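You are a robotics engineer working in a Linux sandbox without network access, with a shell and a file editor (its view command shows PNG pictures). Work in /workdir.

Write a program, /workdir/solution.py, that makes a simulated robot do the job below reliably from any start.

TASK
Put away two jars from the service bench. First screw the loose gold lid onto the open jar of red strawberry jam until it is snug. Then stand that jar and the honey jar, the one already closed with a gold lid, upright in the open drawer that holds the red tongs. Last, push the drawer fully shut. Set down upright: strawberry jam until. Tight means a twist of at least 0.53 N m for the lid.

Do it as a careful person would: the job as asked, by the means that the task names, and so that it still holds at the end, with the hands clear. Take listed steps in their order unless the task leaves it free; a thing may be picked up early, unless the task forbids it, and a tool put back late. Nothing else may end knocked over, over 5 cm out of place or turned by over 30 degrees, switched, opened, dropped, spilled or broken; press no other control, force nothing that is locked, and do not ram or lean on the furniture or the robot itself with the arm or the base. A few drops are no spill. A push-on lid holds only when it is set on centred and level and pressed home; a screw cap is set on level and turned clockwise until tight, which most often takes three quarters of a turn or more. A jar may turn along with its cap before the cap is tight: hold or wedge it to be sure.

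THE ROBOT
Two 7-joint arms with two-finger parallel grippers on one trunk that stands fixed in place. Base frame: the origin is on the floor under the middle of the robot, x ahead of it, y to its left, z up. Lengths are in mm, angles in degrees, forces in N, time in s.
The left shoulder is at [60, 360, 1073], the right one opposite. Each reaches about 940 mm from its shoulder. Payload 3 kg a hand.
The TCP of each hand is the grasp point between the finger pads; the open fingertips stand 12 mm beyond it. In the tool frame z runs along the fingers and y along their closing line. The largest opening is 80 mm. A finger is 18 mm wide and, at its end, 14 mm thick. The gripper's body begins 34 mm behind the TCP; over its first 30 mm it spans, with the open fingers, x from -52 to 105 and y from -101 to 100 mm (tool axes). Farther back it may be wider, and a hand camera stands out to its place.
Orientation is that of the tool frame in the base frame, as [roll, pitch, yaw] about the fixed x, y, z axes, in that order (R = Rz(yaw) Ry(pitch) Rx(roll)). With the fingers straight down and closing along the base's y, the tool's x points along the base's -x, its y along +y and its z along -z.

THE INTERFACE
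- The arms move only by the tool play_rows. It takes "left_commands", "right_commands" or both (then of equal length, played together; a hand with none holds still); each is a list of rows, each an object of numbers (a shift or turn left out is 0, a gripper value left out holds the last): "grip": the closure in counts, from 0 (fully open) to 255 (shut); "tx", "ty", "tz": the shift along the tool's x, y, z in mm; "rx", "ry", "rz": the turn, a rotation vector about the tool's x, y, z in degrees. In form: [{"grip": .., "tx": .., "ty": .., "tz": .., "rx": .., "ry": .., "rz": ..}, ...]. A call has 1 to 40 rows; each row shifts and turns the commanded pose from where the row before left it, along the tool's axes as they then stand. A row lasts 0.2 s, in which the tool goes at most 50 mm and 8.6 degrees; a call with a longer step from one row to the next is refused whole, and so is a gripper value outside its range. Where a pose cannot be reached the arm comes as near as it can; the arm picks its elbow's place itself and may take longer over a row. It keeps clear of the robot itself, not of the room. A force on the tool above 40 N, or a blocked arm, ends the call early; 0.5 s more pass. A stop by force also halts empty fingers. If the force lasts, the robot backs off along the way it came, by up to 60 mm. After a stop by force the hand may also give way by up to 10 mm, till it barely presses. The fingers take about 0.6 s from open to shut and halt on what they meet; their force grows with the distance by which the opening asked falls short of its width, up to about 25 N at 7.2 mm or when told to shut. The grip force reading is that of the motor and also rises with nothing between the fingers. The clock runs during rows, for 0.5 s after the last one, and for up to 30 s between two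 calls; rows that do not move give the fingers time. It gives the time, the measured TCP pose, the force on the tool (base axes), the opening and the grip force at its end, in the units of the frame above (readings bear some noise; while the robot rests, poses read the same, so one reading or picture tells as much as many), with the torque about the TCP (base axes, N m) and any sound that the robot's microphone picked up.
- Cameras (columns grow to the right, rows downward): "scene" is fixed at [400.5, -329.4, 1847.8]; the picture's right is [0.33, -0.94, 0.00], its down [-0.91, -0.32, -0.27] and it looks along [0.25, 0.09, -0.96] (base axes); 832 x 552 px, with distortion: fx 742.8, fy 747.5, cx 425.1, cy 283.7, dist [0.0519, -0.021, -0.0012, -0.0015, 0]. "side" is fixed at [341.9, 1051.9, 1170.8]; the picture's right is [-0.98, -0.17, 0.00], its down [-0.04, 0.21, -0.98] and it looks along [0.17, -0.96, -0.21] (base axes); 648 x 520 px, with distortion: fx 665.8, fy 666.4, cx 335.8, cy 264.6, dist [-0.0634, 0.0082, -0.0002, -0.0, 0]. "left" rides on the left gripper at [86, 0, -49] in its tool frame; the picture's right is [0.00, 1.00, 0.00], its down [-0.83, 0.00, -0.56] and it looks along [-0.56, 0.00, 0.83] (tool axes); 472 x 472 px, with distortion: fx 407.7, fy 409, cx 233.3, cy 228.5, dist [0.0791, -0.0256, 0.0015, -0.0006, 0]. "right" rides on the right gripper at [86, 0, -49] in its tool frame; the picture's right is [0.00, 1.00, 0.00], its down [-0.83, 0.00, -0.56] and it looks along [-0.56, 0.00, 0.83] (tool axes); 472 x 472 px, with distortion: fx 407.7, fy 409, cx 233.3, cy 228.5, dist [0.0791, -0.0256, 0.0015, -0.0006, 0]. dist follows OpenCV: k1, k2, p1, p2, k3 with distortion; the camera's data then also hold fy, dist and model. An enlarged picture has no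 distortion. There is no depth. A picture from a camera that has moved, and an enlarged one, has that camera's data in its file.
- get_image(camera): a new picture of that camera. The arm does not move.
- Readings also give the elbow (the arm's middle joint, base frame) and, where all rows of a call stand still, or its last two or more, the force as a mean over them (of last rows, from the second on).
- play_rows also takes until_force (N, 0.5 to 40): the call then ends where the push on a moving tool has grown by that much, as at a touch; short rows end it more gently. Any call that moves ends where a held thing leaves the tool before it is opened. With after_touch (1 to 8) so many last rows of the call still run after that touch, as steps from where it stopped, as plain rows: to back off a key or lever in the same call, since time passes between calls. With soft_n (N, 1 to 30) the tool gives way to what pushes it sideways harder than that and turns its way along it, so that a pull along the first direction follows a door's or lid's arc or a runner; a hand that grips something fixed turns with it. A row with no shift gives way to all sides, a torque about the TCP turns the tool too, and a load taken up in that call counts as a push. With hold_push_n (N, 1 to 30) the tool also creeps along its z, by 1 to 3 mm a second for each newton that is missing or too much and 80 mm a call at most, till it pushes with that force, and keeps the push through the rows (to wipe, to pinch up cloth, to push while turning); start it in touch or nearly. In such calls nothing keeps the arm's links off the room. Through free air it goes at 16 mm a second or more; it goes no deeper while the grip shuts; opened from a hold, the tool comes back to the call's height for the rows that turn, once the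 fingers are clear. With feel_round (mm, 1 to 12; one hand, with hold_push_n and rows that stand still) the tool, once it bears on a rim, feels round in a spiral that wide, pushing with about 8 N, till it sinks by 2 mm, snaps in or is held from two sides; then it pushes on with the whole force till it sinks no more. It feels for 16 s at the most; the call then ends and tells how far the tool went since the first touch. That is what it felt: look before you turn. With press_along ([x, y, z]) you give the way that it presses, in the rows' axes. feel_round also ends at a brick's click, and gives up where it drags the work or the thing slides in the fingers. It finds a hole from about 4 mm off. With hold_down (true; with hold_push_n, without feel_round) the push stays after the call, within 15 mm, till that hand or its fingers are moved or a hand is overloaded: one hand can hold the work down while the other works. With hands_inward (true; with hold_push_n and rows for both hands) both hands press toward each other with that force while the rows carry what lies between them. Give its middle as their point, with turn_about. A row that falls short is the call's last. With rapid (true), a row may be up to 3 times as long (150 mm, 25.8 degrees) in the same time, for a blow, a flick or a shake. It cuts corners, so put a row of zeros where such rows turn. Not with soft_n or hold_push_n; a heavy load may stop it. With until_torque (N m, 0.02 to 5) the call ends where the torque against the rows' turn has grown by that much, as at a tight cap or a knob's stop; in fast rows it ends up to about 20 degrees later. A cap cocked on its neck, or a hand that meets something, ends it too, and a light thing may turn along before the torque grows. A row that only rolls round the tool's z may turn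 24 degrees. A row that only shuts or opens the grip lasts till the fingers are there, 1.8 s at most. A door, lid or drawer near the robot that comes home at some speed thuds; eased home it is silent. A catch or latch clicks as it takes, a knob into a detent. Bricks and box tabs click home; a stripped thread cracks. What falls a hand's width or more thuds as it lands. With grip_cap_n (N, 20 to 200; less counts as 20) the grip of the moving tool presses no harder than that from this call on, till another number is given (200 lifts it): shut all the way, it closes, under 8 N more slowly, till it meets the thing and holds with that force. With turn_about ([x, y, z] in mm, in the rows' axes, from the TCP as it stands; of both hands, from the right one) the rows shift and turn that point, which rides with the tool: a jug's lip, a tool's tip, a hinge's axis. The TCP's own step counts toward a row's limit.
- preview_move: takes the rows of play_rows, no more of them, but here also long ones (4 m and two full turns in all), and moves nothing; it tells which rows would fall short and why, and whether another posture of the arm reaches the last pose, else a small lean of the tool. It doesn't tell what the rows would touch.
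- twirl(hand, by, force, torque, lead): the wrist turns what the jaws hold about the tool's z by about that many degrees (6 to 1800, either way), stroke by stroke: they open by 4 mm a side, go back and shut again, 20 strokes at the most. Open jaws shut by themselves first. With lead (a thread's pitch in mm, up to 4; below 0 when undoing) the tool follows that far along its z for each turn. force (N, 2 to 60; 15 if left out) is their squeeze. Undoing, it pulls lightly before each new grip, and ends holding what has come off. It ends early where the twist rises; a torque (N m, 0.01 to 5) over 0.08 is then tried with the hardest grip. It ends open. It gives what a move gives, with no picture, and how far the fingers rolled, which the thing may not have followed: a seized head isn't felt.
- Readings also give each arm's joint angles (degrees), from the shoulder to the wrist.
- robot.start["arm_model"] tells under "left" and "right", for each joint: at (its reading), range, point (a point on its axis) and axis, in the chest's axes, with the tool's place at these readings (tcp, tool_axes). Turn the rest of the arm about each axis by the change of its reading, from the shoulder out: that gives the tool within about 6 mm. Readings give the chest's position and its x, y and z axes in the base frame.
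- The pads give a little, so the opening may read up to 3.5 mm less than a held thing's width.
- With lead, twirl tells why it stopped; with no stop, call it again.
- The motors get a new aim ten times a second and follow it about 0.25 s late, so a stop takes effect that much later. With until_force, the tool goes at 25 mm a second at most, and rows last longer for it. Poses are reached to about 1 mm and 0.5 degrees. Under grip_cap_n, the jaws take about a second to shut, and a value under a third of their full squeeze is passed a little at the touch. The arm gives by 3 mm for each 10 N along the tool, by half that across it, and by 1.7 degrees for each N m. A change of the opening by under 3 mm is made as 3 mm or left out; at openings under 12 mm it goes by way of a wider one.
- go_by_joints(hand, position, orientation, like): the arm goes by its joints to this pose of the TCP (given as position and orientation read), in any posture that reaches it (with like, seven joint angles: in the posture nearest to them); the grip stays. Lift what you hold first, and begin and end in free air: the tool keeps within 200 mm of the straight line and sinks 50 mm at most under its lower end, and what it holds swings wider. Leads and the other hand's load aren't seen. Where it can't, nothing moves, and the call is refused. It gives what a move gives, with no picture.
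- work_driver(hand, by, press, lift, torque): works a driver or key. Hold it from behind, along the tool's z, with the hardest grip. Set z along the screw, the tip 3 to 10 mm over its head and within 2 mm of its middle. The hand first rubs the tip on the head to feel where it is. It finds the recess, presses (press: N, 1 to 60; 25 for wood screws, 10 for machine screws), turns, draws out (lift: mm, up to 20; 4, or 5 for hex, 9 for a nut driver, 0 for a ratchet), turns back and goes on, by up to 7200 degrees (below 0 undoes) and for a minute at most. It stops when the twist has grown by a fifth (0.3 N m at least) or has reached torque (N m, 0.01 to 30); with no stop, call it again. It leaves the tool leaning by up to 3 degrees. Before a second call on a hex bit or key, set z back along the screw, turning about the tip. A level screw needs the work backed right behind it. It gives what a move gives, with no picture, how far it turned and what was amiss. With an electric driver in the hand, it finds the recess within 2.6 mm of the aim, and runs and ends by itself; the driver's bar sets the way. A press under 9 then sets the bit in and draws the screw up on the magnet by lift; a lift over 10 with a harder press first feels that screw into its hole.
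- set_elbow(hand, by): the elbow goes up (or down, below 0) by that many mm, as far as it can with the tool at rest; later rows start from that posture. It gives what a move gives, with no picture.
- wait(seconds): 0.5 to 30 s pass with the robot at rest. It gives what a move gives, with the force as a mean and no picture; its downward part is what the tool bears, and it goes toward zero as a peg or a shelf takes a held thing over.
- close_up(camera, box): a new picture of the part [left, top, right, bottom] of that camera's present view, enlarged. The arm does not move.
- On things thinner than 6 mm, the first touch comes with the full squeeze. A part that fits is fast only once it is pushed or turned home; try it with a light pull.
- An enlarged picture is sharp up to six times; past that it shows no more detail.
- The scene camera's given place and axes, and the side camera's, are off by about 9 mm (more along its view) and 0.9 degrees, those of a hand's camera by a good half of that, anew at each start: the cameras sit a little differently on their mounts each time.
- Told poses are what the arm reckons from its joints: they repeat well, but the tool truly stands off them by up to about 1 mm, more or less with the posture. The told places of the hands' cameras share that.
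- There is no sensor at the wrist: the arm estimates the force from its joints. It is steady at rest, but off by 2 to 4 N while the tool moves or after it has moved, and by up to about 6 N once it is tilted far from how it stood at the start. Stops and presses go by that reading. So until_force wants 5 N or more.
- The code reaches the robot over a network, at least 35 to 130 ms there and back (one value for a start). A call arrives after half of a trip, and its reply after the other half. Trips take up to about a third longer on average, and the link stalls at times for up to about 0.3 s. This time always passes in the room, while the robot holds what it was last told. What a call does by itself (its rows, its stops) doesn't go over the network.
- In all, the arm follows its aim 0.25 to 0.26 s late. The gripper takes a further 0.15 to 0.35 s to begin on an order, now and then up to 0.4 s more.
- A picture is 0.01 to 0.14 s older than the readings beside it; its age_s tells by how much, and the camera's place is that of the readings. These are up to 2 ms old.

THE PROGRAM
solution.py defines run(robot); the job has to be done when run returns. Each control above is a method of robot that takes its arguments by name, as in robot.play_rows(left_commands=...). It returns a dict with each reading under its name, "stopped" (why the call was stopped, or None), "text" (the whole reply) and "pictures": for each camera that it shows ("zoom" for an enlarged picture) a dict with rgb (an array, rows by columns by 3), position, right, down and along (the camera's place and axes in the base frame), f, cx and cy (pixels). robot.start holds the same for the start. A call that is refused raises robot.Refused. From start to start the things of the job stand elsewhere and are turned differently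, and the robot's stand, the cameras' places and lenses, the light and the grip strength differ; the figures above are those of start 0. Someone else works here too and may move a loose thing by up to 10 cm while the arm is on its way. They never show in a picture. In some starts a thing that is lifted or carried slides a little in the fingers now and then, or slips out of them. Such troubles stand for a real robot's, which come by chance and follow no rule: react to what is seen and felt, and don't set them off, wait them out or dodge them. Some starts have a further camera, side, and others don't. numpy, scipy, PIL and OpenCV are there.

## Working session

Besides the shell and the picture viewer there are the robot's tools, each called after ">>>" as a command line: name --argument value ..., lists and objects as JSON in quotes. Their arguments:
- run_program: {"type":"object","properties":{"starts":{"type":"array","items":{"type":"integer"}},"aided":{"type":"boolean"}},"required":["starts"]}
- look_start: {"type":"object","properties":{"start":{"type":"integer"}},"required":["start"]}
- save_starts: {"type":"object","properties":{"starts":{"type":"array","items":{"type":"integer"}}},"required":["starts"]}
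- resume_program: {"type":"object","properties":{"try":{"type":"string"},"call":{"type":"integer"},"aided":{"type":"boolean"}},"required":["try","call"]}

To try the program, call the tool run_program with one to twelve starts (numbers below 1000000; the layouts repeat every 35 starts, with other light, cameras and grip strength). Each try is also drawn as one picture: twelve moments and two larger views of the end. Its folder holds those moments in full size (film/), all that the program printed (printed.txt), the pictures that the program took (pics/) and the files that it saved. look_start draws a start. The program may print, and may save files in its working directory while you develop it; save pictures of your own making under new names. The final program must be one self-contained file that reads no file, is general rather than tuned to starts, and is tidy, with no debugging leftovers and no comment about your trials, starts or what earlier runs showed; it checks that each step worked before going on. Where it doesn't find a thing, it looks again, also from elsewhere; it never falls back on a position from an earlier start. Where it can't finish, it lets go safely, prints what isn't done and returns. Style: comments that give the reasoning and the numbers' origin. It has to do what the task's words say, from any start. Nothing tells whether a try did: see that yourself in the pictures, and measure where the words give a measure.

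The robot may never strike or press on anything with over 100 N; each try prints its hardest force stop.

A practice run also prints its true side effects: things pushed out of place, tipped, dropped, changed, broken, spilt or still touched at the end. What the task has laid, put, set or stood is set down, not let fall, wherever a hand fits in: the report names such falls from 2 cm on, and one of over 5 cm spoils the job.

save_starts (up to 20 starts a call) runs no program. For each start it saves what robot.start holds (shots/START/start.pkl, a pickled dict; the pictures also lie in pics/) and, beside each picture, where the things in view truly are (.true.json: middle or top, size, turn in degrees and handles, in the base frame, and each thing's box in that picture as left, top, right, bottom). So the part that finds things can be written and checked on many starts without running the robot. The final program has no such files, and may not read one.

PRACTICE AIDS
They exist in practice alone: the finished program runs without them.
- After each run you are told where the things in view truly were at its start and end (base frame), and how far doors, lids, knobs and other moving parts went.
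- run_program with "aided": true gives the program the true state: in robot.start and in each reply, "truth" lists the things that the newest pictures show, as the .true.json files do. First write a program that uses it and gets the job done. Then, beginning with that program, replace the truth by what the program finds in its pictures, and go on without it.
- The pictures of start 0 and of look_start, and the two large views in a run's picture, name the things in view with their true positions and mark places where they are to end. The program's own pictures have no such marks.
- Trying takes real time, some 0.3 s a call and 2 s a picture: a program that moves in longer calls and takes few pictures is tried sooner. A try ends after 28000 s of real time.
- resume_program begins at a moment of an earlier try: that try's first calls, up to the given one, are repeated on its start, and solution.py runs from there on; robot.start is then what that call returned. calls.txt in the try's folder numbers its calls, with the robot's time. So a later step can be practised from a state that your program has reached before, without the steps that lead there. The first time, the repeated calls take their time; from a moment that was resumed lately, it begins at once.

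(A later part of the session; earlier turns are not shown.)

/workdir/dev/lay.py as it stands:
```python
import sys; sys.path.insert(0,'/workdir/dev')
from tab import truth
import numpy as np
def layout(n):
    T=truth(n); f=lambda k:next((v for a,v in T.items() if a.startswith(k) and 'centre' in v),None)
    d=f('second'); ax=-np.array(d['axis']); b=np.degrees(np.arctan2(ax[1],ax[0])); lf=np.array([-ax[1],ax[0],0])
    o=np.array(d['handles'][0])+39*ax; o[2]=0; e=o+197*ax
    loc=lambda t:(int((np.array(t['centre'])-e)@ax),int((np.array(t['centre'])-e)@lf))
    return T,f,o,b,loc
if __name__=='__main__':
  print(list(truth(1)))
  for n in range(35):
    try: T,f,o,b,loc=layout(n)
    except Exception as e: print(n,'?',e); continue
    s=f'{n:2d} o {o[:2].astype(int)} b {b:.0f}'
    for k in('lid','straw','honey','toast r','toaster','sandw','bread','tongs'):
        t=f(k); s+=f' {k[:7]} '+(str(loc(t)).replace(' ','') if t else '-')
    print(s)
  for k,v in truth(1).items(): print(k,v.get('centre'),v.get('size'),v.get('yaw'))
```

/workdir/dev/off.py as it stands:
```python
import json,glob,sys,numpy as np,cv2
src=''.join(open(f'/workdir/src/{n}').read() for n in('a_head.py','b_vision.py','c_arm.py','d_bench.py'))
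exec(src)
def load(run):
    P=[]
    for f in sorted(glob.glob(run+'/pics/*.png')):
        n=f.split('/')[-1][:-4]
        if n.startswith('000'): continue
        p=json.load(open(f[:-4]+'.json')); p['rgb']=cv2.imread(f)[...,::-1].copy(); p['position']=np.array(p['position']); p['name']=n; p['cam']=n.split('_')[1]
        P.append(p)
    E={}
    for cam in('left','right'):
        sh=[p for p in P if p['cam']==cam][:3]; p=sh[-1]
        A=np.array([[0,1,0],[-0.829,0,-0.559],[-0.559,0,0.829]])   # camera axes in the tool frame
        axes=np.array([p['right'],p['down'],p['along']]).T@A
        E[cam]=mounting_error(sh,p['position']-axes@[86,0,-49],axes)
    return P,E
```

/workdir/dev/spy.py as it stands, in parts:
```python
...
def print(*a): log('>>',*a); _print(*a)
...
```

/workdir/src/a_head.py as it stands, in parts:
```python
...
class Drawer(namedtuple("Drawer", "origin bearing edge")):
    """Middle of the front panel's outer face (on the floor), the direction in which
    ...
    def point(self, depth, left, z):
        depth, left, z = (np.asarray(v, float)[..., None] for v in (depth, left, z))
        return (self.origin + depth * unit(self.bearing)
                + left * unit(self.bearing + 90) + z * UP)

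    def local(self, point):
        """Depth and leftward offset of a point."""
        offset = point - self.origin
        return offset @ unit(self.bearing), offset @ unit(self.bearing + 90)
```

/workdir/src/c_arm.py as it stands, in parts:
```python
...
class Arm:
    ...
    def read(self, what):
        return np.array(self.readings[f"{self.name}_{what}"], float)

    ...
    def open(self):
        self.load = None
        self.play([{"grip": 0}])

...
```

>>> run_program --starts '[1019,1025,1026,1027,1028,1029,1030,1031,1032,1033,1034,1035]'

```text
start 1019: the program ran to its end; ended at 753 s after 281 calls; force stops 0; side effects: none; picture: runs/038_start1019/film.png
truly, at the start (base frame, mm): strawberry jam jar middle [755.0, -687.0, 951.0], turned -149.0 degrees; second left service bench drawer inside top [798.0, -618.0, 610.0], turned -135.0 degrees; honey jar middle [977.0, -492.0, 948.0], turned -81.0 degrees; second left service bench drawer middle [747.0, -567.0, 626.0], slid to 240.0 (shut 0.0, open 655.0)
truly, at the end (base frame, mm): strawberry jam jar middle [725.0, -636.0, 661.0], turned -90.0 degrees; honey jar middle [811.0, -551.0, 658.0], turned -119.0 degrees; second left service bench drawer middle [916.0, -737.0, 626.0], slid to -0.0 (shut 0.0, open 655.0)
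truly, parts that move: second left service bench drawer slides from 0 (shut) to 655 (open) mm: 240 at the start, -0 to 240 on the way, -0 at the end; toaster browning dial turns from 0 (shut) to 250 (open) degrees: 100 at the start, 100 to 100 on the way, 100 at the end; top left service bench drawer slides from 0 (shut) to 655 (open) mm: 0 at the start, 0 to 0 on the way, 0 at the end; toaster cancel button slides from 0 (shut) to 2 (open) mm: -0 at the start, -0 to -0 on the way, -0 at the end; sandwich press switch turns from -7 (shut) to 7 (open) degrees: -7 at the start, -7 to -7 on the way, -7 at the end; sandwich press lid turns from 0 (shut) to 100 (open) degrees: -0 at the start, -0 to -0 on the way, -0 at the end; toaster lever slides from 0 (shut) to 76 (open) mm: -0 at the start, -0 to -0 on the way, -0 at the end; third left service bench drawer slides from 0 (shut) to 655 (open) mm: 0 at the start, 0 to 0 on the way, 0 at the end
The lid is tight: it took a twist of 0.88 N m.
Trying again: the honey jar stands awkwardly.
Trying again: the drawer did not go home.
Trying again: the drawer did not go home.
Trying again: the drawer did not go home.
Trying again: the drawer did not go home.
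Trying again: the drawer did not go home.
Trying again: the drawer did not go home.
Trying again: the drawer did not go home.
Trying again: the drawer did not go home.
Trying again: the drawer did not go home.

start 1025: the program ran to its end; ended at 217 s after 101 calls; force stops 0; side effects: none; picture: runs/038_start1025/film.png
truly, at the start (base frame, mm): strawberry jam jar middle [632.0, -292.0, 951.0], turned -113.0 degrees; second left service bench drawer inside top [751.0, 177.0, 610.0], turned -90.0 degrees; honey jar middle [678.0, 220.0, 948.0], turned 10.0 degrees; second left service bench drawer middle [679.0, 177.0, 626.0], slid to 240.0 (shut 0.0, open 655.0); lid middle [678.0, 220.0, 992.0], turned 10.0 degrees; lid middle [680.0, -78.0, 907.0], turned -90.0 degrees
truly, at the end (base frame, mm): honey jar middle [717.0, 315.0, 658.0], turned 23.0 degrees; second left service bench drawer middle [919.0, 177.0, 626.0], slid to -0.0 (shut 0.0, open 655.0)
truly, parts that move: second left service bench drawer slides from 0 (shut) to 655 (open) mm: 240 at the start, -0 to 240 on the way, -0 at the end; sandwich press switch turns from -7 (shut) to 7 (open) degrees: -7 at the start, -7 to -7 on the way, -7 at the end; sandwich press lid turns from 0 (shut) to 100 (open) degrees: -0 at the start, -0 to -0 on the way, -0 at the end; top left service bench drawer slides from 0 (shut) to 655 (open) mm: 0 at the start, 0 to 0 on the way, 0 at the end; toaster browning dial turns from 0 (shut) to 250 (open) degrees: 100 at the start, 100 to 100 on the way, 100 at the end; toaster cancel button slides from 0 (shut) to 2 (open) mm: -0 at the start, -0 to -0 on the way, -0 at the end; left service bench cupboard door turns from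 0 (shut) to 94 (open) degrees: 0 at the start, 0 to 0 on the way, 0 at the end; third left service bench drawer slides from 0 (shut) to 655 (open) mm: 0 at the start, 0 to 0 on the way, 0 at the end
The lid is tight: it took a twist of 0.76 N m.

start 1026: the program ran to its end; ended at 245 s after 111 calls; force stops 0; side effects: none; picture: runs/038_start1026/film.png
truly, at the start (base frame, mm): strawberry jam jar middle [779.0, -289.0, 951.0], turned -30.0 degrees; second left service bench drawer inside top [751.0, 77.0, 610.0], turned -90.0 degrees; honey jar middle [852.0, 137.0, 948.0], turned 41.0 degrees; second left service bench drawer middle [679.0, 77.0, 626.0], slid to 240.0 (shut 0.0, open 655.0); lid middle [680.0, 44.0, 907.0], turned -90.0 degrees; lid middle [852.0, 137.0, 992.0], turned 41.0 degrees; toast rack middle [915.0, 274.0, 960.0], turned -90.0 degrees
truly, at the end (base frame, mm): strawberry jam jar middle [714.0, 21.0, 661.0], turned 24.0 degrees; honey jar middle [715.0, 221.0, 658.0], turned 55.0 degrees; second left service bench drawer middle [919.0, 77.0, 626.0], slid to -0.0 (shut 0.0, open 655.0)
truly, parts that move: second left service bench drawer slides from 0 (shut) to 655 (open) mm: 240 at the start, -0 to 240 on the way, -0 at the end; toaster browning dial turns from 0 (shut) to 250 (open) degrees: 100 at the start, 100 to 100 on the way, 100 at the end; top left service bench drawer slides from 0 (shut) to 655 (open) mm: 0 at the start, 0 to 0 on the way, 0 at the end; toaster cancel button slides from 0 (shut) to 2 (open) mm: -0 at the start, -0 to -0 on the way, -0 at the end; sandwich press switch turns from -7 (shut) to 7 (open) degrees: -7 at the start, -7 to -7 on the way, -7 at the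 end; sandwich press lid turns from 0 (shut) to 100 (open) degrees: -0 at the start, -0 to -0 on the way, -0 at the end; toaster lever slides from 0 (shut) to 76 (open) mm: -0 at the start, -0 to -0 on the way, -0 at the end; left service bench cupboard door turns from 0 (shut) to 94 (open) degrees: 0 at the start, 0 to 0 on the way, 0 at the end
The lid is tight: it took a twist of 0.82 N m.

start 1027: the program ran to its end; ended at 224 s after 101 calls; force stops 0; side effects: none; picture: runs/038_start1027/film.png
truly, at the start (base frame, mm): strawberry jam jar middle [821.0, -488.0, 951.0], turned -164.0 degrees; honey jar middle [637.0, 145.0, 948.0], turned 42.0 degrees; second left service bench drawer middle [679.0, 77.0, 626.0], slid to 240.0 (shut 0.0, open 655.0); lid middle [637.0, 145.0, 992.0], turned 42.0 degrees; lid middle [680.0, -227.0, 907.0], turned -90.0 degrees
truly, at the end (base frame, mm): strawberry jam jar middle [719.0, 18.0, 661.0], turned -87.0 degrees; honey jar middle [718.0, 213.0, 658.0], turned 62.0 degrees; second left service bench drawer middle [919.0, 77.0, 626.0], slid to -0.0 (shut 0.0, open 655.0)
truly, parts that move: second left service bench drawer slides from 0 (shut) to 655 (open) mm: 240 at the start, -0 to 240 on the way, -0 at the end; sandwich press switch turns from -7 (shut) to 7 (open) degrees: -7 at the start, -7 to -7 on the way, -7 at the end; sandwich press lid turns from 0 (shut) to 100 (open) degrees: -0 at the start, -0 to -0 on the way, -0 at the end; top left service bench drawer slides from 0 (shut) to 655 (open) mm: 0 at the start, 0 to 0 on the way, 0 at the end; left service bench cupboard door turns from 0 (shut) to 94 (open) degrees: 0 at the start, 0 to 0 on the way, 0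 at the end; toaster browning dial turns from 0 (shut) to 250 (open) degrees: 100 at the start, 100 to 100 on the way, 100 at the end; toaster cancel button slides from 0 (shut) to 2 (open) mm: -0 at the start, -0 to -0 on the way, -0 at the end; third left service bench drawer slides from 0 (shut) to 655 (open) mm: 0 at the start, 0 to 0 on the way, 0 at the end
The lid is tight: it took a twist of 0.86 N m.

start 1028: the program ran to its end; ended at 247 s after 117 calls; force stops 0; side effects: none; picture: runs/038_start1028/film.png
truly, at the start (base frame, mm): strawberry jam jar middle [818.0, 102.0, 951.0], turned 40.0 degrees; second left service bench drawer inside top [701.0, 127.0, 610.0], turned -90.0 degrees; honey jar middle [746.0, 285.0, 948.0], turned 21.0 degrees; second left service bench drawer middle [629.0, 127.0, 626.0], slid to 240.0 (shut 0.0, open 655.0); lid middle [746.0, 285.0, 992.0], turned 21.0 degrees; lid middle [630.0, 94.0, 907.0], turned -90.0 degrees; toast rack middle [865.0, 324.0, 960.0], turned -90.0 degrees; sandwich press switch middle [949.0, -230.0, 928.0], turned to -7.0 degrees (shut -7.0, open 7.0)
truly, at the end (base frame, mm): strawberry jam jar middle [667.0, 266.0, 661.0], turned -146.0 degrees; honey jar middle [669.0, 146.0, 658.0], turned 26.0 degrees; second left service bench drawer middle [869.0, 127.0, 626.0], slid to -0.0 (shut 0.0, open 655.0)
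truly, parts that move: second left service bench drawer slides from 0 (shut) to 655 (open) mm: 240 at the start, -0 to 240 on the way, -0 at the end; sandwich press switch turns from -7 (shut) to 7 (open) degrees: -7 at the start, -7 to -7 on the way, -7 at the end; toaster browning dial turns from 0 (shut) to 250 (open) degrees: 100 at the start, 100 to 100 on the way, 100 at the end; toaster cancel button slides from 0 (shut) to 2 (open) mm: -0 at the start, -0 to -0 on the way, -0 at the end; toaster lever slides from 0 (shut) to 76 (open) mm: -0 at the start, -0 to -0 on the way, -0 at the end; sandwich press lid turns from 0 (shut) to 100 (open) degrees: -0 at the start, -0 to -0 on the way, -0 at the end; top left service bench drawer slides from 0 (shut) to 655 (open) mm: 0 at the start, 0 to 0 on the way, 0 at the end; left service bench cupboard door turns from 0 (shut) to 94 (open) degrees: 0 at the start, 0 to 0 on the way, 0 at the end
The lid is tight: it took a twist of 0.91 N m.

start 1029: the program ran to its end; ended at 291 s after 144 calls; force stops 0; side effects: none; picture: runs/038_start1029/film.png
truly, at the start (base frame, mm): strawberry jam jar middle [907.0, -345.0, 951.0], turned -62.0 degrees; honey jar middle [791.0, 324.0, 948.0], turned 62.0 degrees; second left service bench drawer middle [779.0, 177.0, 626.0], slid to 240.0 (shut 0.0, open 655.0); lid middle [791.0, 324.0, 992.0], turned 62.0 degrees
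truly, at the end (base frame, mm): strawberry jam jar middle [819.0, 122.0, 661.0], turned -3.0 degrees; honey jar middle [820.0, 314.0, 658.0], turned 65.0 degrees; second left service bench drawer middle [1019.0, 177.0, 626.0], slid to -0.0 (shut 0.0, open 655.0)
truly, parts that move: second left service bench drawer slides from 0 (shut) to 655 (open) mm: 240 at the start, -0 to 240 on the way, -0 at the end; sandwich press switch turns from -7 (shut) to 7 (open) degrees: -7 at the start, -7 to -7 on the way, -7 at the end; sandwich press lid turns from 0 (shut) to 100 (open) degrees: -0 at the start, -0 to -0 on the way, -0 at the end; top left service bench drawer slides from 0 (shut) to 655 (open) mm: 0 at the start, 0 to 0 on the way, 0 at the end; left service bench cupboard door turns from 0 (shut) to 94 (open) degrees: 0 at the start, 0 to 0 on the way, 0 at the end; toaster browning dial turns from 0 (shut) to 250 (open) degrees: 100 at the start, 100 to 100 on the way, 100 at the end; toaster lever slides from 0 (shut) to 76 (open) mm: -0 at the start, -0 to -0 on the way, -0 at the end; third left service bench drawer slides from 0 (shut) to 655 (open) mm: 0 at the start, 0 to 0 on the way, 0 at the end
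Trying again: the lid slipped out of the right hand.
The lid is tight: it took a twist of 0.84 N m.

start 1030: the program ran to its end; ended at 284 s after 139 calls; force stops 0; side effects: none; picture: runs/038_start1030/film.png
truly, at the start (base frame, mm): strawberry jam jar middle [866.0, -228.0, 951.0], turned 46.0 degrees; second left service bench drawer inside top [751.0, 77.0, 610.0], turned -90.0 degrees; honey jar middle [687.0, 131.0, 948.0], turned 173.0 degrees; second left service bench drawer middle [679.0, 77.0, 626.0], slid to 240.0 (shut 0.0, open 655.0); lid middle [687.0, 131.0, 992.0], turned 173.0 degrees; lid middle [680.0, -234.0, 907.0], turned -90.0 degrees
truly, at the end (base frame, mm): strawberry jam jar middle [716.0, 17.0, 661.0], turned 106.0 degrees; honey jar middle [718.0, 217.0, 658.0], turned -169.0 degrees; second left service bench drawer middle [919.0, 77.0, 626.0], slid to -0.0 (shut 0.0, open 655.0)
truly, parts that move: second left service bench drawer slides from 0 (shut) to 655 (open) mm: 240 at the start, -0 to 240 on the way, -0 at the end; sandwich press switch turns from -7 (shut) to 7 (open) degrees: -7 at the start, -7 to -7 on the way, -7 at the end; sandwich press lid turns from 0 (shut) to 100 (open) degrees: -0 at the start, -0 to -0 on the way, -0 at the end; toaster browning dial turns from 0 (shut) to 250 (open) degrees: 100 at the start, 100 to 100 on the way, 100 at the end; top left service bench drawer slides from 0 (shut) to 655 (open) mm: 0 at the start, 0 to 0 on the way, 0 at the end; left service bench cupboard door turns from 0 (shut) to 94 (open) degrees: 0 at the start, 0 to 0 on the way, 0 at the end; toaster cancel button slides from 0 (shut) to 2 (open) mm: -0 at the start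, -0 to -0 on the way, -0 at the end; toaster lever slides from 0 (shut) to 76 (open) mm: -0 at the start, -0 to -0 on the way, -0 at the end
Trying again: the jam jar slipped out of the right hand.
The lid is tight: it took a twist of 1.02 N m.

start 1031: the program ran to its end; ended at 220 s after 105 calls; force stops 0; side effects: none; picture: runs/038_start1031/film.png
truly, at the start (base frame, mm): strawberry jam jar middle [709.0, -167.0, 951.0], turned 139.0 degrees; honey jar middle [628.0, 123.0, 948.0], turned 103.0 degrees; second left service bench drawer middle [679.0, -23.0, 626.0], slid to 240.0 (shut 0.0, open 655.0); lid middle [628.0, 123.0, 992.0], turned 103.0 degrees; lid middle [680.0, -264.0, 907.0], turned -90.0 degrees
truly, at the end (base frame, mm): strawberry jam jar middle [714.0, -94.0, 661.0], turned -151.0 degrees; honey jar middle [716.0, 116.0, 658.0], turned 126.0 degrees; second left service bench drawer middle [919.0, -23.0, 626.0], slid to -0.0 (shut 0.0, open 655.0)
truly, parts that move: second left service bench drawer slides from 0 (shut) to 655 (open) mm: 240 at the start, -0 to 240 on the way, -0 at the end; sandwich press switch turns from -7 (shut) to 7 (open) degrees: -7 at the start, -7 to -7 on the way, -7 at the end; sandwich press lid turns from 0 (shut) to 100 (open) degrees: -0 at the start, -0 to -0 on the way, -0 at the end; top left service bench drawer slides from 0 (shut) to 655 (open) mm: 0 at the start, 0 to 0 on the way, 0 at the end; toaster browning dial turns from 0 (shut) to 250 (open) degrees: 100 at the start, 100 to 100 on the way, 100 at the end; toaster cancel button slides from 0 (shut) to 2 (open) mm: -0 at the start, -0 to -0 on the way, -0 at the end; third left service bench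 drawer slides from 0 (shut) to 655 (open) mm: 0 at the start, 0 to 0 on the way, 0 at the end
The lid is tight: it took a twist of 0.94 N m.

start 1032: the program ran to its end; ended at 253 s after 117 calls; force stops 0; side effects: none; picture: runs/038_start1032/film.png
truly, at the start (base frame, mm): strawberry jam jar middle [879.0, -199.0, 951.0], turned -29.0 degrees; second left service bench drawer inside top [801.0, 27.0, 610.0], turned -90.0 degrees; honey jar middle [716.0, 200.0, 948.0], turned -90.0 degrees; second left service bench drawer middle [729.0, 27.0, 626.0], slid to 240.0 (shut 0.0, open 655.0); lid middle [716.0, 200.0, 992.0], turned -90.0 degrees; lid middle [730.0, -12.0, 907.0], turned -90.0 degrees; toast rack middle [965.0, 218.0, 960.0], turned -90.0 degrees
truly, at the end (base frame, mm): strawberry jam jar middle [768.0, -32.0, 661.0], turned 41.0 degrees; honey jar middle [769.0, 162.0, 658.0], turned -76.0 degrees; second left service bench drawer middle [969.0, 27.0, 626.0], slid to -0.0 (shut 0.0, open 655.0)
truly, parts that move: second left service bench drawer slides from 0 (shut) to 655 (open) mm: 240 at the start, -0 to 240 on the way, -0 at the end; sandwich press switch turns from -7 (shut) to 7 (open) degrees: -7 at the start, -7 to -7 on the way, -7 at the end; sandwich press lid turns from 0 (shut) to 100 (open) degrees: -0 at the start, -0 to -0 on the way, -0 at the end; toaster browning dial turns from 0 (shut) to 250 (open) degrees: 100 at the start, 100 to 100 on the way, 100 at the end; top left service bench drawer slides from 0 (shut) to 655 (open) mm: 0 at the start, 0 to 0 on the way, 0 at the end; toaster cancel button slides from 0 (shut) to 2 (open) mm: -0 at the start, -0 to -0 on the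 way, -0 at the end; toaster lever slides from 0 (shut) to 76 (open) mm: -0 at the start, -0 to -0 on the way, -0 at the end; third left service bench drawer slides from 0 (shut) to 655 (open) mm: 0 at the start, 0 to 0 on the way, 0 at the end
The lid is tight: it took a twist of 0.90 N m.

start 1033: the program ran to its end; ended at 287 s after 135 calls; force stops 0; side effects: none; picture: runs/038_start1033/film.png
truly, at the start (base frame, mm): strawberry jam jar middle [722.0, -334.0, 951.0], turned 143.0 degrees; second left service bench drawer inside top [751.0, 77.0, 610.0], turned -90.0 degrees; honey jar middle [810.0, 9.0, 948.0], turned -36.0 degrees; second left service bench drawer middle [679.0, 77.0, 626.0], slid to 240.0 (shut 0.0, open 655.0); lid middle [680.0, -100.0, 907.0], turned -90.0 degrees; lid middle [810.0, 9.0, 992.0], turned -36.0 degrees
truly, at the end (base frame, mm): strawberry jam jar middle [712.0, 19.0, 661.0], turned -155.0 degrees; honey jar middle [713.0, 219.0, 658.0], turned -6.0 degrees; second left service bench drawer middle [919.0, 77.0, 626.0], slid to -0.0 (shut 0.0, open 655.0)
truly, parts that move: second left service bench drawer slides from 0 (shut) to 655 (open) mm: 240 at the start, -0 to 240 on the way, -0 at the end; sandwich press switch turns from -7 (shut) to 7 (open) degrees: -7 at the start, -7 to -7 on the way, -7 at the end; top left service bench drawer slides from 0 (shut) to 655 (open) mm: 0 at the start, 0 to 0 on the way, 0 at the end; toaster browning dial turns from 0 (shut) to 250 (open) degrees: 100 at the start, 100 to 100 on the way, 100 at the end; sandwich press lid turns from 0 (shut) to 100 (open) degrees: -0 at the start, -0 to -0 on the way, -0 at the end; toaster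 cancel button slides from 0 (shut) to 2 (open) mm: -0 at the start, -0 to -0 on the way, -0 at the end; toaster lever slides from 0 (shut) to 76 (open) mm: -0 at the start, -0 to -0 on the way, -0 at the end; left service bench cupboard door turns from 0 (shut) to 94 (open) degrees: 0 at the start, 0 to 0 on the way, 0 at the end
The lid is tight: it took a twist of 0.71 N m.
Trying again: the honey jar slipped out of the right hand.

start 1034: the program ran to its end; ended at 253 s after 113 calls; force stops 0; side effects: none; picture: runs/038_start1034/film.png
truly, at the start (base frame, mm): strawberry jam jar middle [906.0, -231.0, 951.0], turned 114.0 degrees; honey jar middle [761.0, 65.0, 948.0], turned 68.0 degrees; second left service bench drawer middle [729.0, -73.0, 626.0], slid to 240.0 (shut 0.0, open 655.0); lid middle [761.0, 65.0, 992.0], turned 68.0 degrees; lid middle [730.0, -111.0, 907.0], turned -90.0 degrees
truly, at the end (base frame, mm): strawberry jam jar middle [763.0, -133.0, 661.0], turned 179.0 degrees; honey jar middle [765.0, 68.0, 658.0], turned 91.0 degrees; second left service bench drawer middle [969.0, -73.0, 626.0], slid to -0.0 (shut 0.0, open 655.0)
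truly, parts that move: second left service bench drawer slides from 0 (shut) to 655 (open) mm: 240 at the start, -0 to 240 on the way, -0 at the end; sandwich press lid turns from 0 (shut) to 100 (open) degrees: -0 at the start, -0 to -0 on the way, -0 at the end; sandwich press switch turns from -7 (shut) to 7 (open) degrees: -7 at the start, -7 to -7 on the way, -7 at the end; toaster browning dial turns from 0 (shut) to 250 (open) degrees: 100 at the start, 100 to 100 on the way, 100 at the end; toaster cancel button slides from 0 (shut) to 2 (open) mm: -0 at the start, -0 to -0 on the way, -0 at the end; toaster lever slides from 0 (shut) to 76 (open) mm: -0 at the start, -0 to -0 on the way, -0 at the end; top left service bench drawer slides from 0 (shut) to 655 (open) mm: 0 at the start, 0 to 0 on the way, 0 at the end; third left service bench drawer slides from 0 (shut) to 655 (open) mm: 0 at the start, 0 to 0 on the way, 0 at the end
The lid is tight: it took a twist of 0.91 N m.

start 1035: the program ran to its end; ended at 226 s after 102 calls; force stops 0; side effects: none; picture: runs/038_start1035/film.png
truly, at the start (base frame, mm): strawberry jam jar middle [804.0, -170.0, 951.0], turned 12.0 degrees; honey jar middle [755.0, 154.0, 948.0], turned 115.0 degrees; second left service bench drawer middle [679.0, -23.0, 626.0], slid to 240.0 (shut 0.0, open 655.0); lid middle [755.0, 154.0, 992.0], turned 115.0 degrees; lid middle [680.0, -247.0, 907.0], turned -90.0 degrees; toast rack middle [915.0, -17.0, 960.0], turned -90.0 degrees
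truly, at the end (base frame, mm): strawberry jam jar middle [716.0, -76.0, 661.0], turned 67.0 degrees; honey jar middle [715.0, 114.0, 658.0], turned 132.0 degrees; second left service bench drawer middle [919.0, -23.0, 626.0], slid to -0.0 (shut 0.0, open 655.0)
truly, parts that move: second left service bench drawer slides from 0 (shut) to 655 (open) mm: 240 at the start, -0 to 240 on the way, -0 at the end; sandwich press switch turns from -7 (shut) to 7 (open) degrees: -7 at the start, -7 to -7 on the way, -7 at the end; top left service bench drawer slides from 0 (shut) to 655 (open) mm: 0 at the start, 0 to 0 on the way, 0 at the end; sandwich press lid turns from 0 (shut) to 100 (open) degrees: -0 at the start, -0 to -0 on the way, -0 at the end; toaster browning dial turns from 0 (shut) to 250 (open) degrees: 100 at the start, 100 to 100 on the way, 100 at the end; toaster cancel button slides from 0 (shut) to 2 (open) mm: -0 at the start, -0 to -0 on the way, -0 at the end; toaster lever slides from 0 (shut) to 76 (open) mm: -0 at the start, -0 to -0 on the way, -0 at the end; third left service bench drawer slides from 0 (shut) to 655 (open) mm: 0 at the start, 0 to 0 on the way, 0 at the end
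The lid is tight: it took a twist of 0.89 N m.
```

View /workdir/runs/038_start1025/film.png

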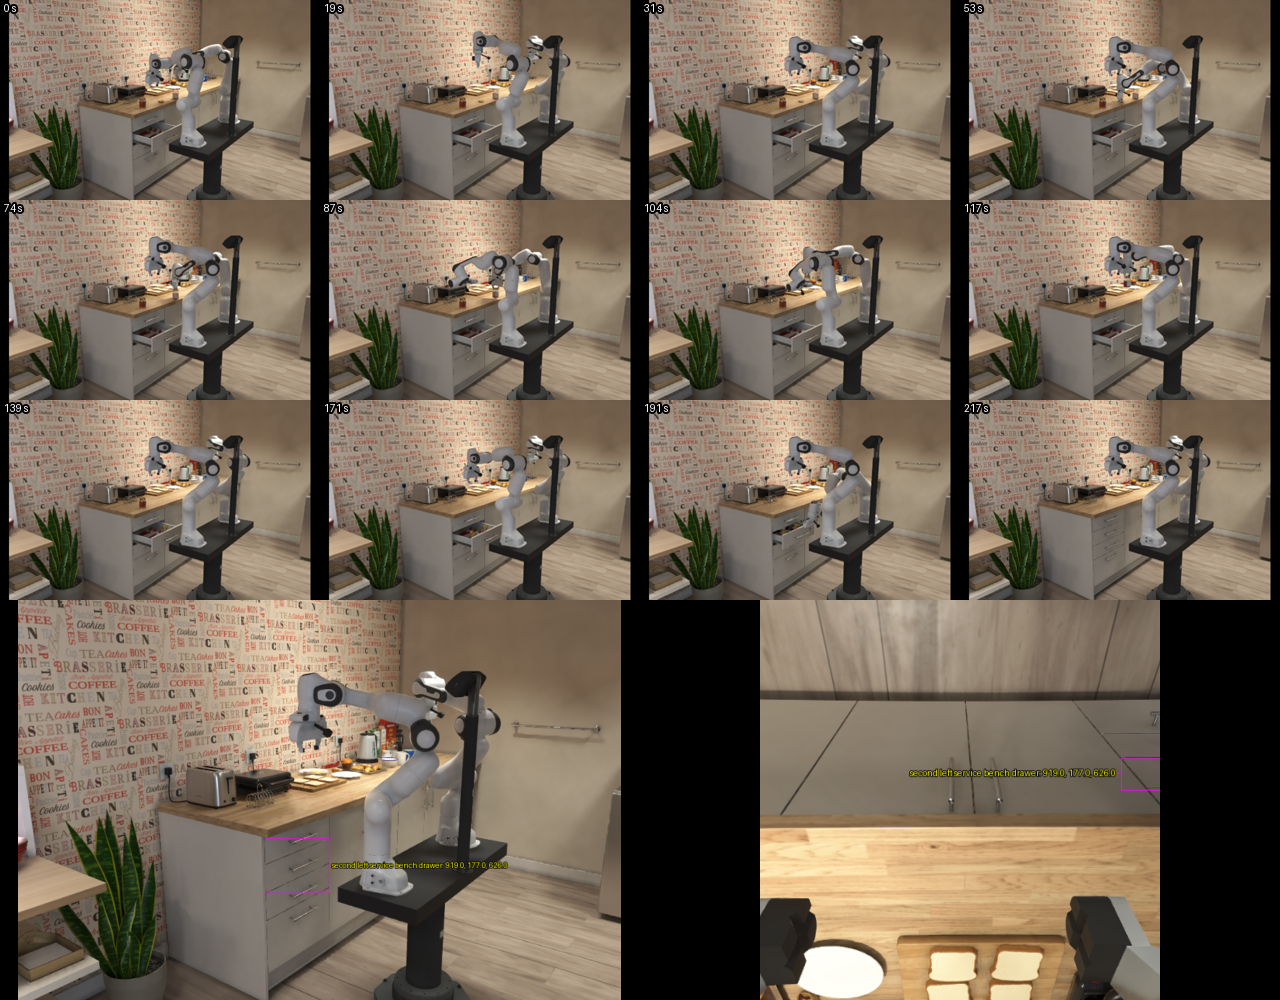

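```bash
cd /workdir && sed -n 112,150p runs/038_start1019/calls.txt | tr '\n' ';'; echo; ls runs/038_start1025/pics/*.png | tail -4; grep -h 'shut_drawer' runs/023_start109/log.txt | cut -c1-260; cat > dev/v16.py <<'EOF'
exec(open('dev/off.py').read())
import pickle
sys.path.insert(0,'dev')
from lay import layout
D=pickle.load(open('dev/surveys.pkl','rb')); out=[]
for d in D:
    try: T,f,o,b,loc=layout(d['n']%35)
    except Exception: continue
    dr=Drawer(*d['drawer']); t=Drawer(o,b,197.)
    out.append((d['n'],round(t.local(dr.origin)[0],1),round(t.local(dr.point(dr.edge,0,0))[0]-197,1),round(dr.bearing-b,1)))
a=np.array(out); print('origin err',np.percentile(a[:,1],[0,5,50,95,100]),'edge err',np.percentile(a[:,2],[0,5,50,95,100]),'bearing',np.percentile(a[:,3],[0,50,100]))
print([x for x in out if abs(x[2])>5 or x[0]%35==4])
EOF
python3 dev/v16.py
```

```text
112 214.2 s play_rows;113 214.4 s get_image;114 215.5 s play_rows;115 215.6 s get_image;116 216.7 s play_rows;117 218.3 s play_rows;118 222.3 s play_rows;119 224.0 s play_rows;120 225.6 s play_rows;121 228.1 s play_rows;122 228.9 s play_rows;123 233.3 s play_rows;124 234.3 s play_rows;125 236.3 s play_rows;126 238.3 s play_rows;127 242.8 s go_by_joints;128 244.6 s play_rows;129 245.4 s play_rows;130 245.5 s get_image;131 251.0 s play_rows;132 252.7 s play_rows;133 254.5 s play_rows;134 257.3 s play_rows;135 261.6 s play_rows;136 265.4 s play_rows;137 266.6 s play_rows;138 268.6 s play_rows;139 269.4 s play_rows;140 269.5 s get_image;141 272.7 s play_rows;142 274.0 s go_by_joints;143 277.2 s play_rows;144 278.9 s play_rows;145 280.9 s play_rows;146 286.9 s play_rows;147 288.7 s play_rows;148 290.7 s play_rows;149 294.1 s play_rows;150 298.3 s play_rows;
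runs/038_start1025/pics/048_right.png
runs/038_start1025/pics/089_right.png
runs/038_start1025/pics/096_left.png
runs/038_start1025/pics/108_left.png
   321.3 r swing<travel<shut_drawer [562.9, -297.5, 1199.9] [179.9, 0.2, 135.3] F [1.8, -1.3, 0.2] Tz -0.01 op 80.1 0.0 q [6, -10, 1, 111, 0, 78, 51]  
   324.2 r move<travel<shut_drawer [560.9, -297.1, 799.1] [-179.9, -0.1, 134.8] F [1.9, 0.0, 2.0] Tz 0.02 op 80.1 0.2 q [6, 22, 1, 135, 0, 21, 53]  
   325.8 r close<shut_drawer [560.9, -297.1, 799.3] [-179.9, -0.1, 134.8] F [1.9, -0.1, 2.0] Tz 0.01 op 0.0 19.9 q [6, 22, 1, 135, 0, 21, 53]  
   327.9 r move<shut_drawer [562.3, -297.6, 709.8] [180.0, -0.1, 134.8] F [0.7, -1.7, 1.9] Tz 0.04 op 0.0 19.6 q [6, 37, 0, 130, 0, 12, 52]  
   333.9 r push<shut_drawer [650.6, -384.9, 709.2] [-179.9, -0.2, 135.0] F [-1.8, 2.9, 0.9] Tz 0.08 op 0.0 20.2 q [-3, 44, 0, 112, -1, 22, 43]  str[633, -541, 661]y-107t0 hon[720, -455, 658]y-120t0 lid[633, -541, 710]y-148t0
   335.6 r move<shut_drawer [605.8, -342.2, 709.3] [180.0, 12.1, 134.9] F [0.9, -1.5, -0.5] Tz 0.07 op 0.0 19.6 q [17, 41, -14, 127, -5, 4, 58]  
   337.6 r move<shut_drawer [605.2, -338.6, 644.4] [-179.9, 12.1, 135.0] F [1.3, 0.7, 0.8] Tz 0.07 op 0.0 19.6 q [17, 52, -12, 121, -3, 0, 58]  
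   341.0 r push<shut_drawer [646.5, -381.2, 644.0] [180.0, 27.9, 135.2] F [-2.1, 4.8, -3.4] Tz 0.03 op 0.0 20.1 q [32, 63, -28, 116, 1, -8, 64]  str[661, -569, 661]y-107t0 hon[748, -484, 658]y-120t0 lid[661, -569, 710]y-148t0
   345.1 r push<shut_drawer [702.8, -437.8, 644.7] [180.0, 27.8, 135.1] F [-1.3, 2.1, -5.2] Tz 0.1 op 0.0 19.6 q [20, 65, -25, 104, -1, -3, 59]  str[718, -626, 661]y-107t0 hon[805, -540, 658]y-120t0 lid[718, -626, 710]y-148t0
   351.2 r push<shut_drawer [714.6, -449.1, 644.3] [-180.0, 27.7, 135.3] F [-2.1, 1.2, -1.7] Tz 0.17 op 0.0 20.3 q [18, 66, -24, 101, -2, -2, 57] STOP  the force on the tool changed by as much as was asked; the commanded pose now lies on the row's line, as far
   354.0 r move<shut_drawer [628.6, -363.8, 654.1] [179.8, 28.4, 134.8] F [1.8, 0.0, -0.7] Tz 0.05 op 0.0 19.8 q [36, 61, -29, 121, 4, -9, 64]  
origin err [-7.6  -5.2   0.2   2.55  3.8 ] edge err [-10.7  -5.3   0.3   4.6   9.1] bearing [-0.9  0.   0.5]
[(4, np.float64(0.6), np.float64(1.2), np.float64(0.1)), (7, np.float64(2.3), np.float64(9.1), np.float64(0.1)), (58, np.float64(3.8), np.float64(6.7), np.float64(-0.2)), (74, np.float64(-4.1), np.float64(-4.7), np.float64(-0.1)), (84, np.float64(-4.4), np.float64(-6.3), np.float64(0.0)), (109, np.float64(-1.4), np.float64(-1.8), np.float64(-0.1)), (1005, np.float64(-1.4), np.float64(-5.9), np.float64(0.0)), (1008, np.float64(-6.2), np.float64(-6.6), np.float64(-0.9)), (1010, np.float64(3.5), np.float64(6.4), np.float64(0.2)), (1019, np.float64(-7.6), np.float64(-10.7), np.float64(-0.4))]
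```

```bash
cd /workdir && ls && wc -l src/*.py solution.py && cmp solution.py dev/final_038.py && grep -n "def shut_drawer" -A95 src/e_job.py
```

```text
dev
pics
runs
shots
solution.py
src
start0
    86 src/a_head.py
   298 src/b_vision.py
   226 src/c_arm.py
   153 src/d_bench.py
   454 src/e_job.py
  1217 solution.py
  2434 total
407:    def shut_drawer(self):
408-        """Push the drawer half way by its panel, then home by its handle."""
409-        drawer = self.drawer
410-        touch = HANDLE_DEPTH - 17       # the bar's radius and half a leaning finger
411-        home = touch + drawer.edge + OVERHANG
412-        # For the last stretch the hand leans, so that the wrist clears the worktop.
413-        upright, tilted, leaning = ((drawer.bearing, lean, 0) for lean in (0, 12, 28))
414-        # So low down, an arm works best about 520 mm from its shoulder; much nearer, it
415-        # folds up.  If one way fails, the next best is taken.
416-        ways = [(arm, left) for arm in self.arms for left in (-60, 0, 60)
417-                if arm.stretch(drawer.point(home, left, HANDLE_Z), leaning) < EASY_STRETCH]
418-        if not ways:
419-            raise Trouble("the drawer's handle is out of reach")
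420-        ways.sort(key=lambda way: abs(apart(drawer.point(0, way[1], 0), way[0].shoulder) - 520))
421-        arm, left = ways[self.pushes % len(ways)]
422-        self.pushes += 1
423-        self.other_arm(arm).park()
424-
425-        def push(depth, z, angles, step, force):
426-            return arm.go(drawer.point(depth, left, z), angles, step, until_force=force)
427-
428-        # With the drawer far out, a hand as low as the handle would meet the robot's body.
429-        # Runners and catch take up to 25 N.
430-        upper = PANEL_Z - 10
431-        half_way = drawer.edge - 90     # keeps the upright wrist off the worktop's edge
432-        arm.travel(drawer.point(-30, left, 800), upright)
433-        arm.close()
434-        arm.move(drawer.point(-30, left, upper), step=20)
435-        try:
436-            if push(half_way - 9, upper, upright, 6, 33):
437-                raise Trouble("the drawer sticks")
438-            before = half_way + touch - 20
439-            arm.move(drawer.point(before, left, upper), tilted, step=20)
440-            arm.move(drawer.point(before, left, HANDLE_Z), step=15)
441-            push(before + 60, HANDLE_Z, leaning, 6, 33)
442-            push(home - 15, HANDLE_Z, leaning, 6, 33)
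443-            met = push(home + 20, HANDLE_Z, leaning, 1, 25)
444-            short = home - drawer.local(arm.position)[0]
445-        finally:
446-            # Back out from under the worktop before anything else moves the arm.
447-            depth = min(drawer.local(arm.position)[0] - 10, home - 120)
448-            arm.move(drawer.point(depth, left, arm.position[2] + 10), step=15, within=15)
449-        if not met or short > 12:       # the error of the worktop's edge as seen
450-            raise Trouble("the drawer did not go home")
451-
452-
453-def run(robot):
454-    Job(robot).run()
```

```bash
cd /workdir && ls runs | tail -15 && ls runs/038_start1025/pics | tail -20 && cat runs/038_start1019/printed.txt && tail -50 runs/038_start1019/calls.txt | cut -c1-220
```

```text
037_start1022
037_start1023
037_start1024
038_start1019
038_start1025
038_start1026
038_start1027
038_start1028
038_start1029
038_start1030
038_start1031
038_start1032
038_start1033
038_start1034
038_start1035
020_left.json
020_left.png
025_left.json
025_left.png
033_right.json
033_right.png
036_right.json
036_right.png
043_right.json
043_right.png
046_right.json
046_right.png
048_right.json
048_right.png
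089_right.json
089_right.png
096_left.json
096_left.png
108_left.json
108_left.png
The lid is tight: it took a twist of 0.88 N m.
Trying again: the honey jar stands awkwardly.
Trying again: the drawer did not go home.
Trying again: the drawer did not go home.
Trying again: the drawer did not go home.
Trying again: the drawer did not go home.
Trying again: the drawer did not go home.
Trying again: the drawer did not go home.
Trying again: the drawer did not go home.
Trying again: the drawer did not go home.
Trying again: the drawer did not go home.
232 578.6 s play_rows
233 582.0 s play_rows
234 586.0 s play_rows
235 594.2 s play_rows
236 597.0 s play_rows
237 598.4 s play_rows
238 602.3 s play_rows
239 607.8 s go_by_joints
240 610.4 s go_by_joints
241 613.6 s play_rows
242 615.2 s play_rows
243 617.2 s play_rows
244 623.1 s play_rows
245 624.9 s play_rows
246 626.9 s play_rows
247 630.2 s play_rows
248 634.2 s play_rows
249 642.3 s play_rows
250 645.1 s play_rows
251 646.6 s play_rows
252 650.6 s play_rows
253 656.2 s go_by_joints
254 658.7 s go_by_joints
255 661.7 s play_rows
256 663.3 s play_rows
257 665.3 s play_rows
258 671.2 s play_rows
259 673.2 s play_rows
260 675.2 s play_rows
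261 678.5 s play_rows
262 682.6 s play_rows
263 690.8 s play_rows
264 693.6 s play_rows
265 695.0 s play_rows
266 698.8 s play_rows
267 704.6 s go_by_joints
268 707.4 s go_by_joints
269 710.4 s play_rows
270 712.2 s play_rows
271 714.2 s play_rows
272 720.2 s play_rows
273 722.0 s play_rows
274 724.0 s play_rows
275 727.3 s play_rows
276 731.3 s play_rows
277 739.6 s play_rows
278 742.4 s play_rows
279 744.0 s play_rows
280 747.8 s play_rows
281 753.1 s go_by_joints
```

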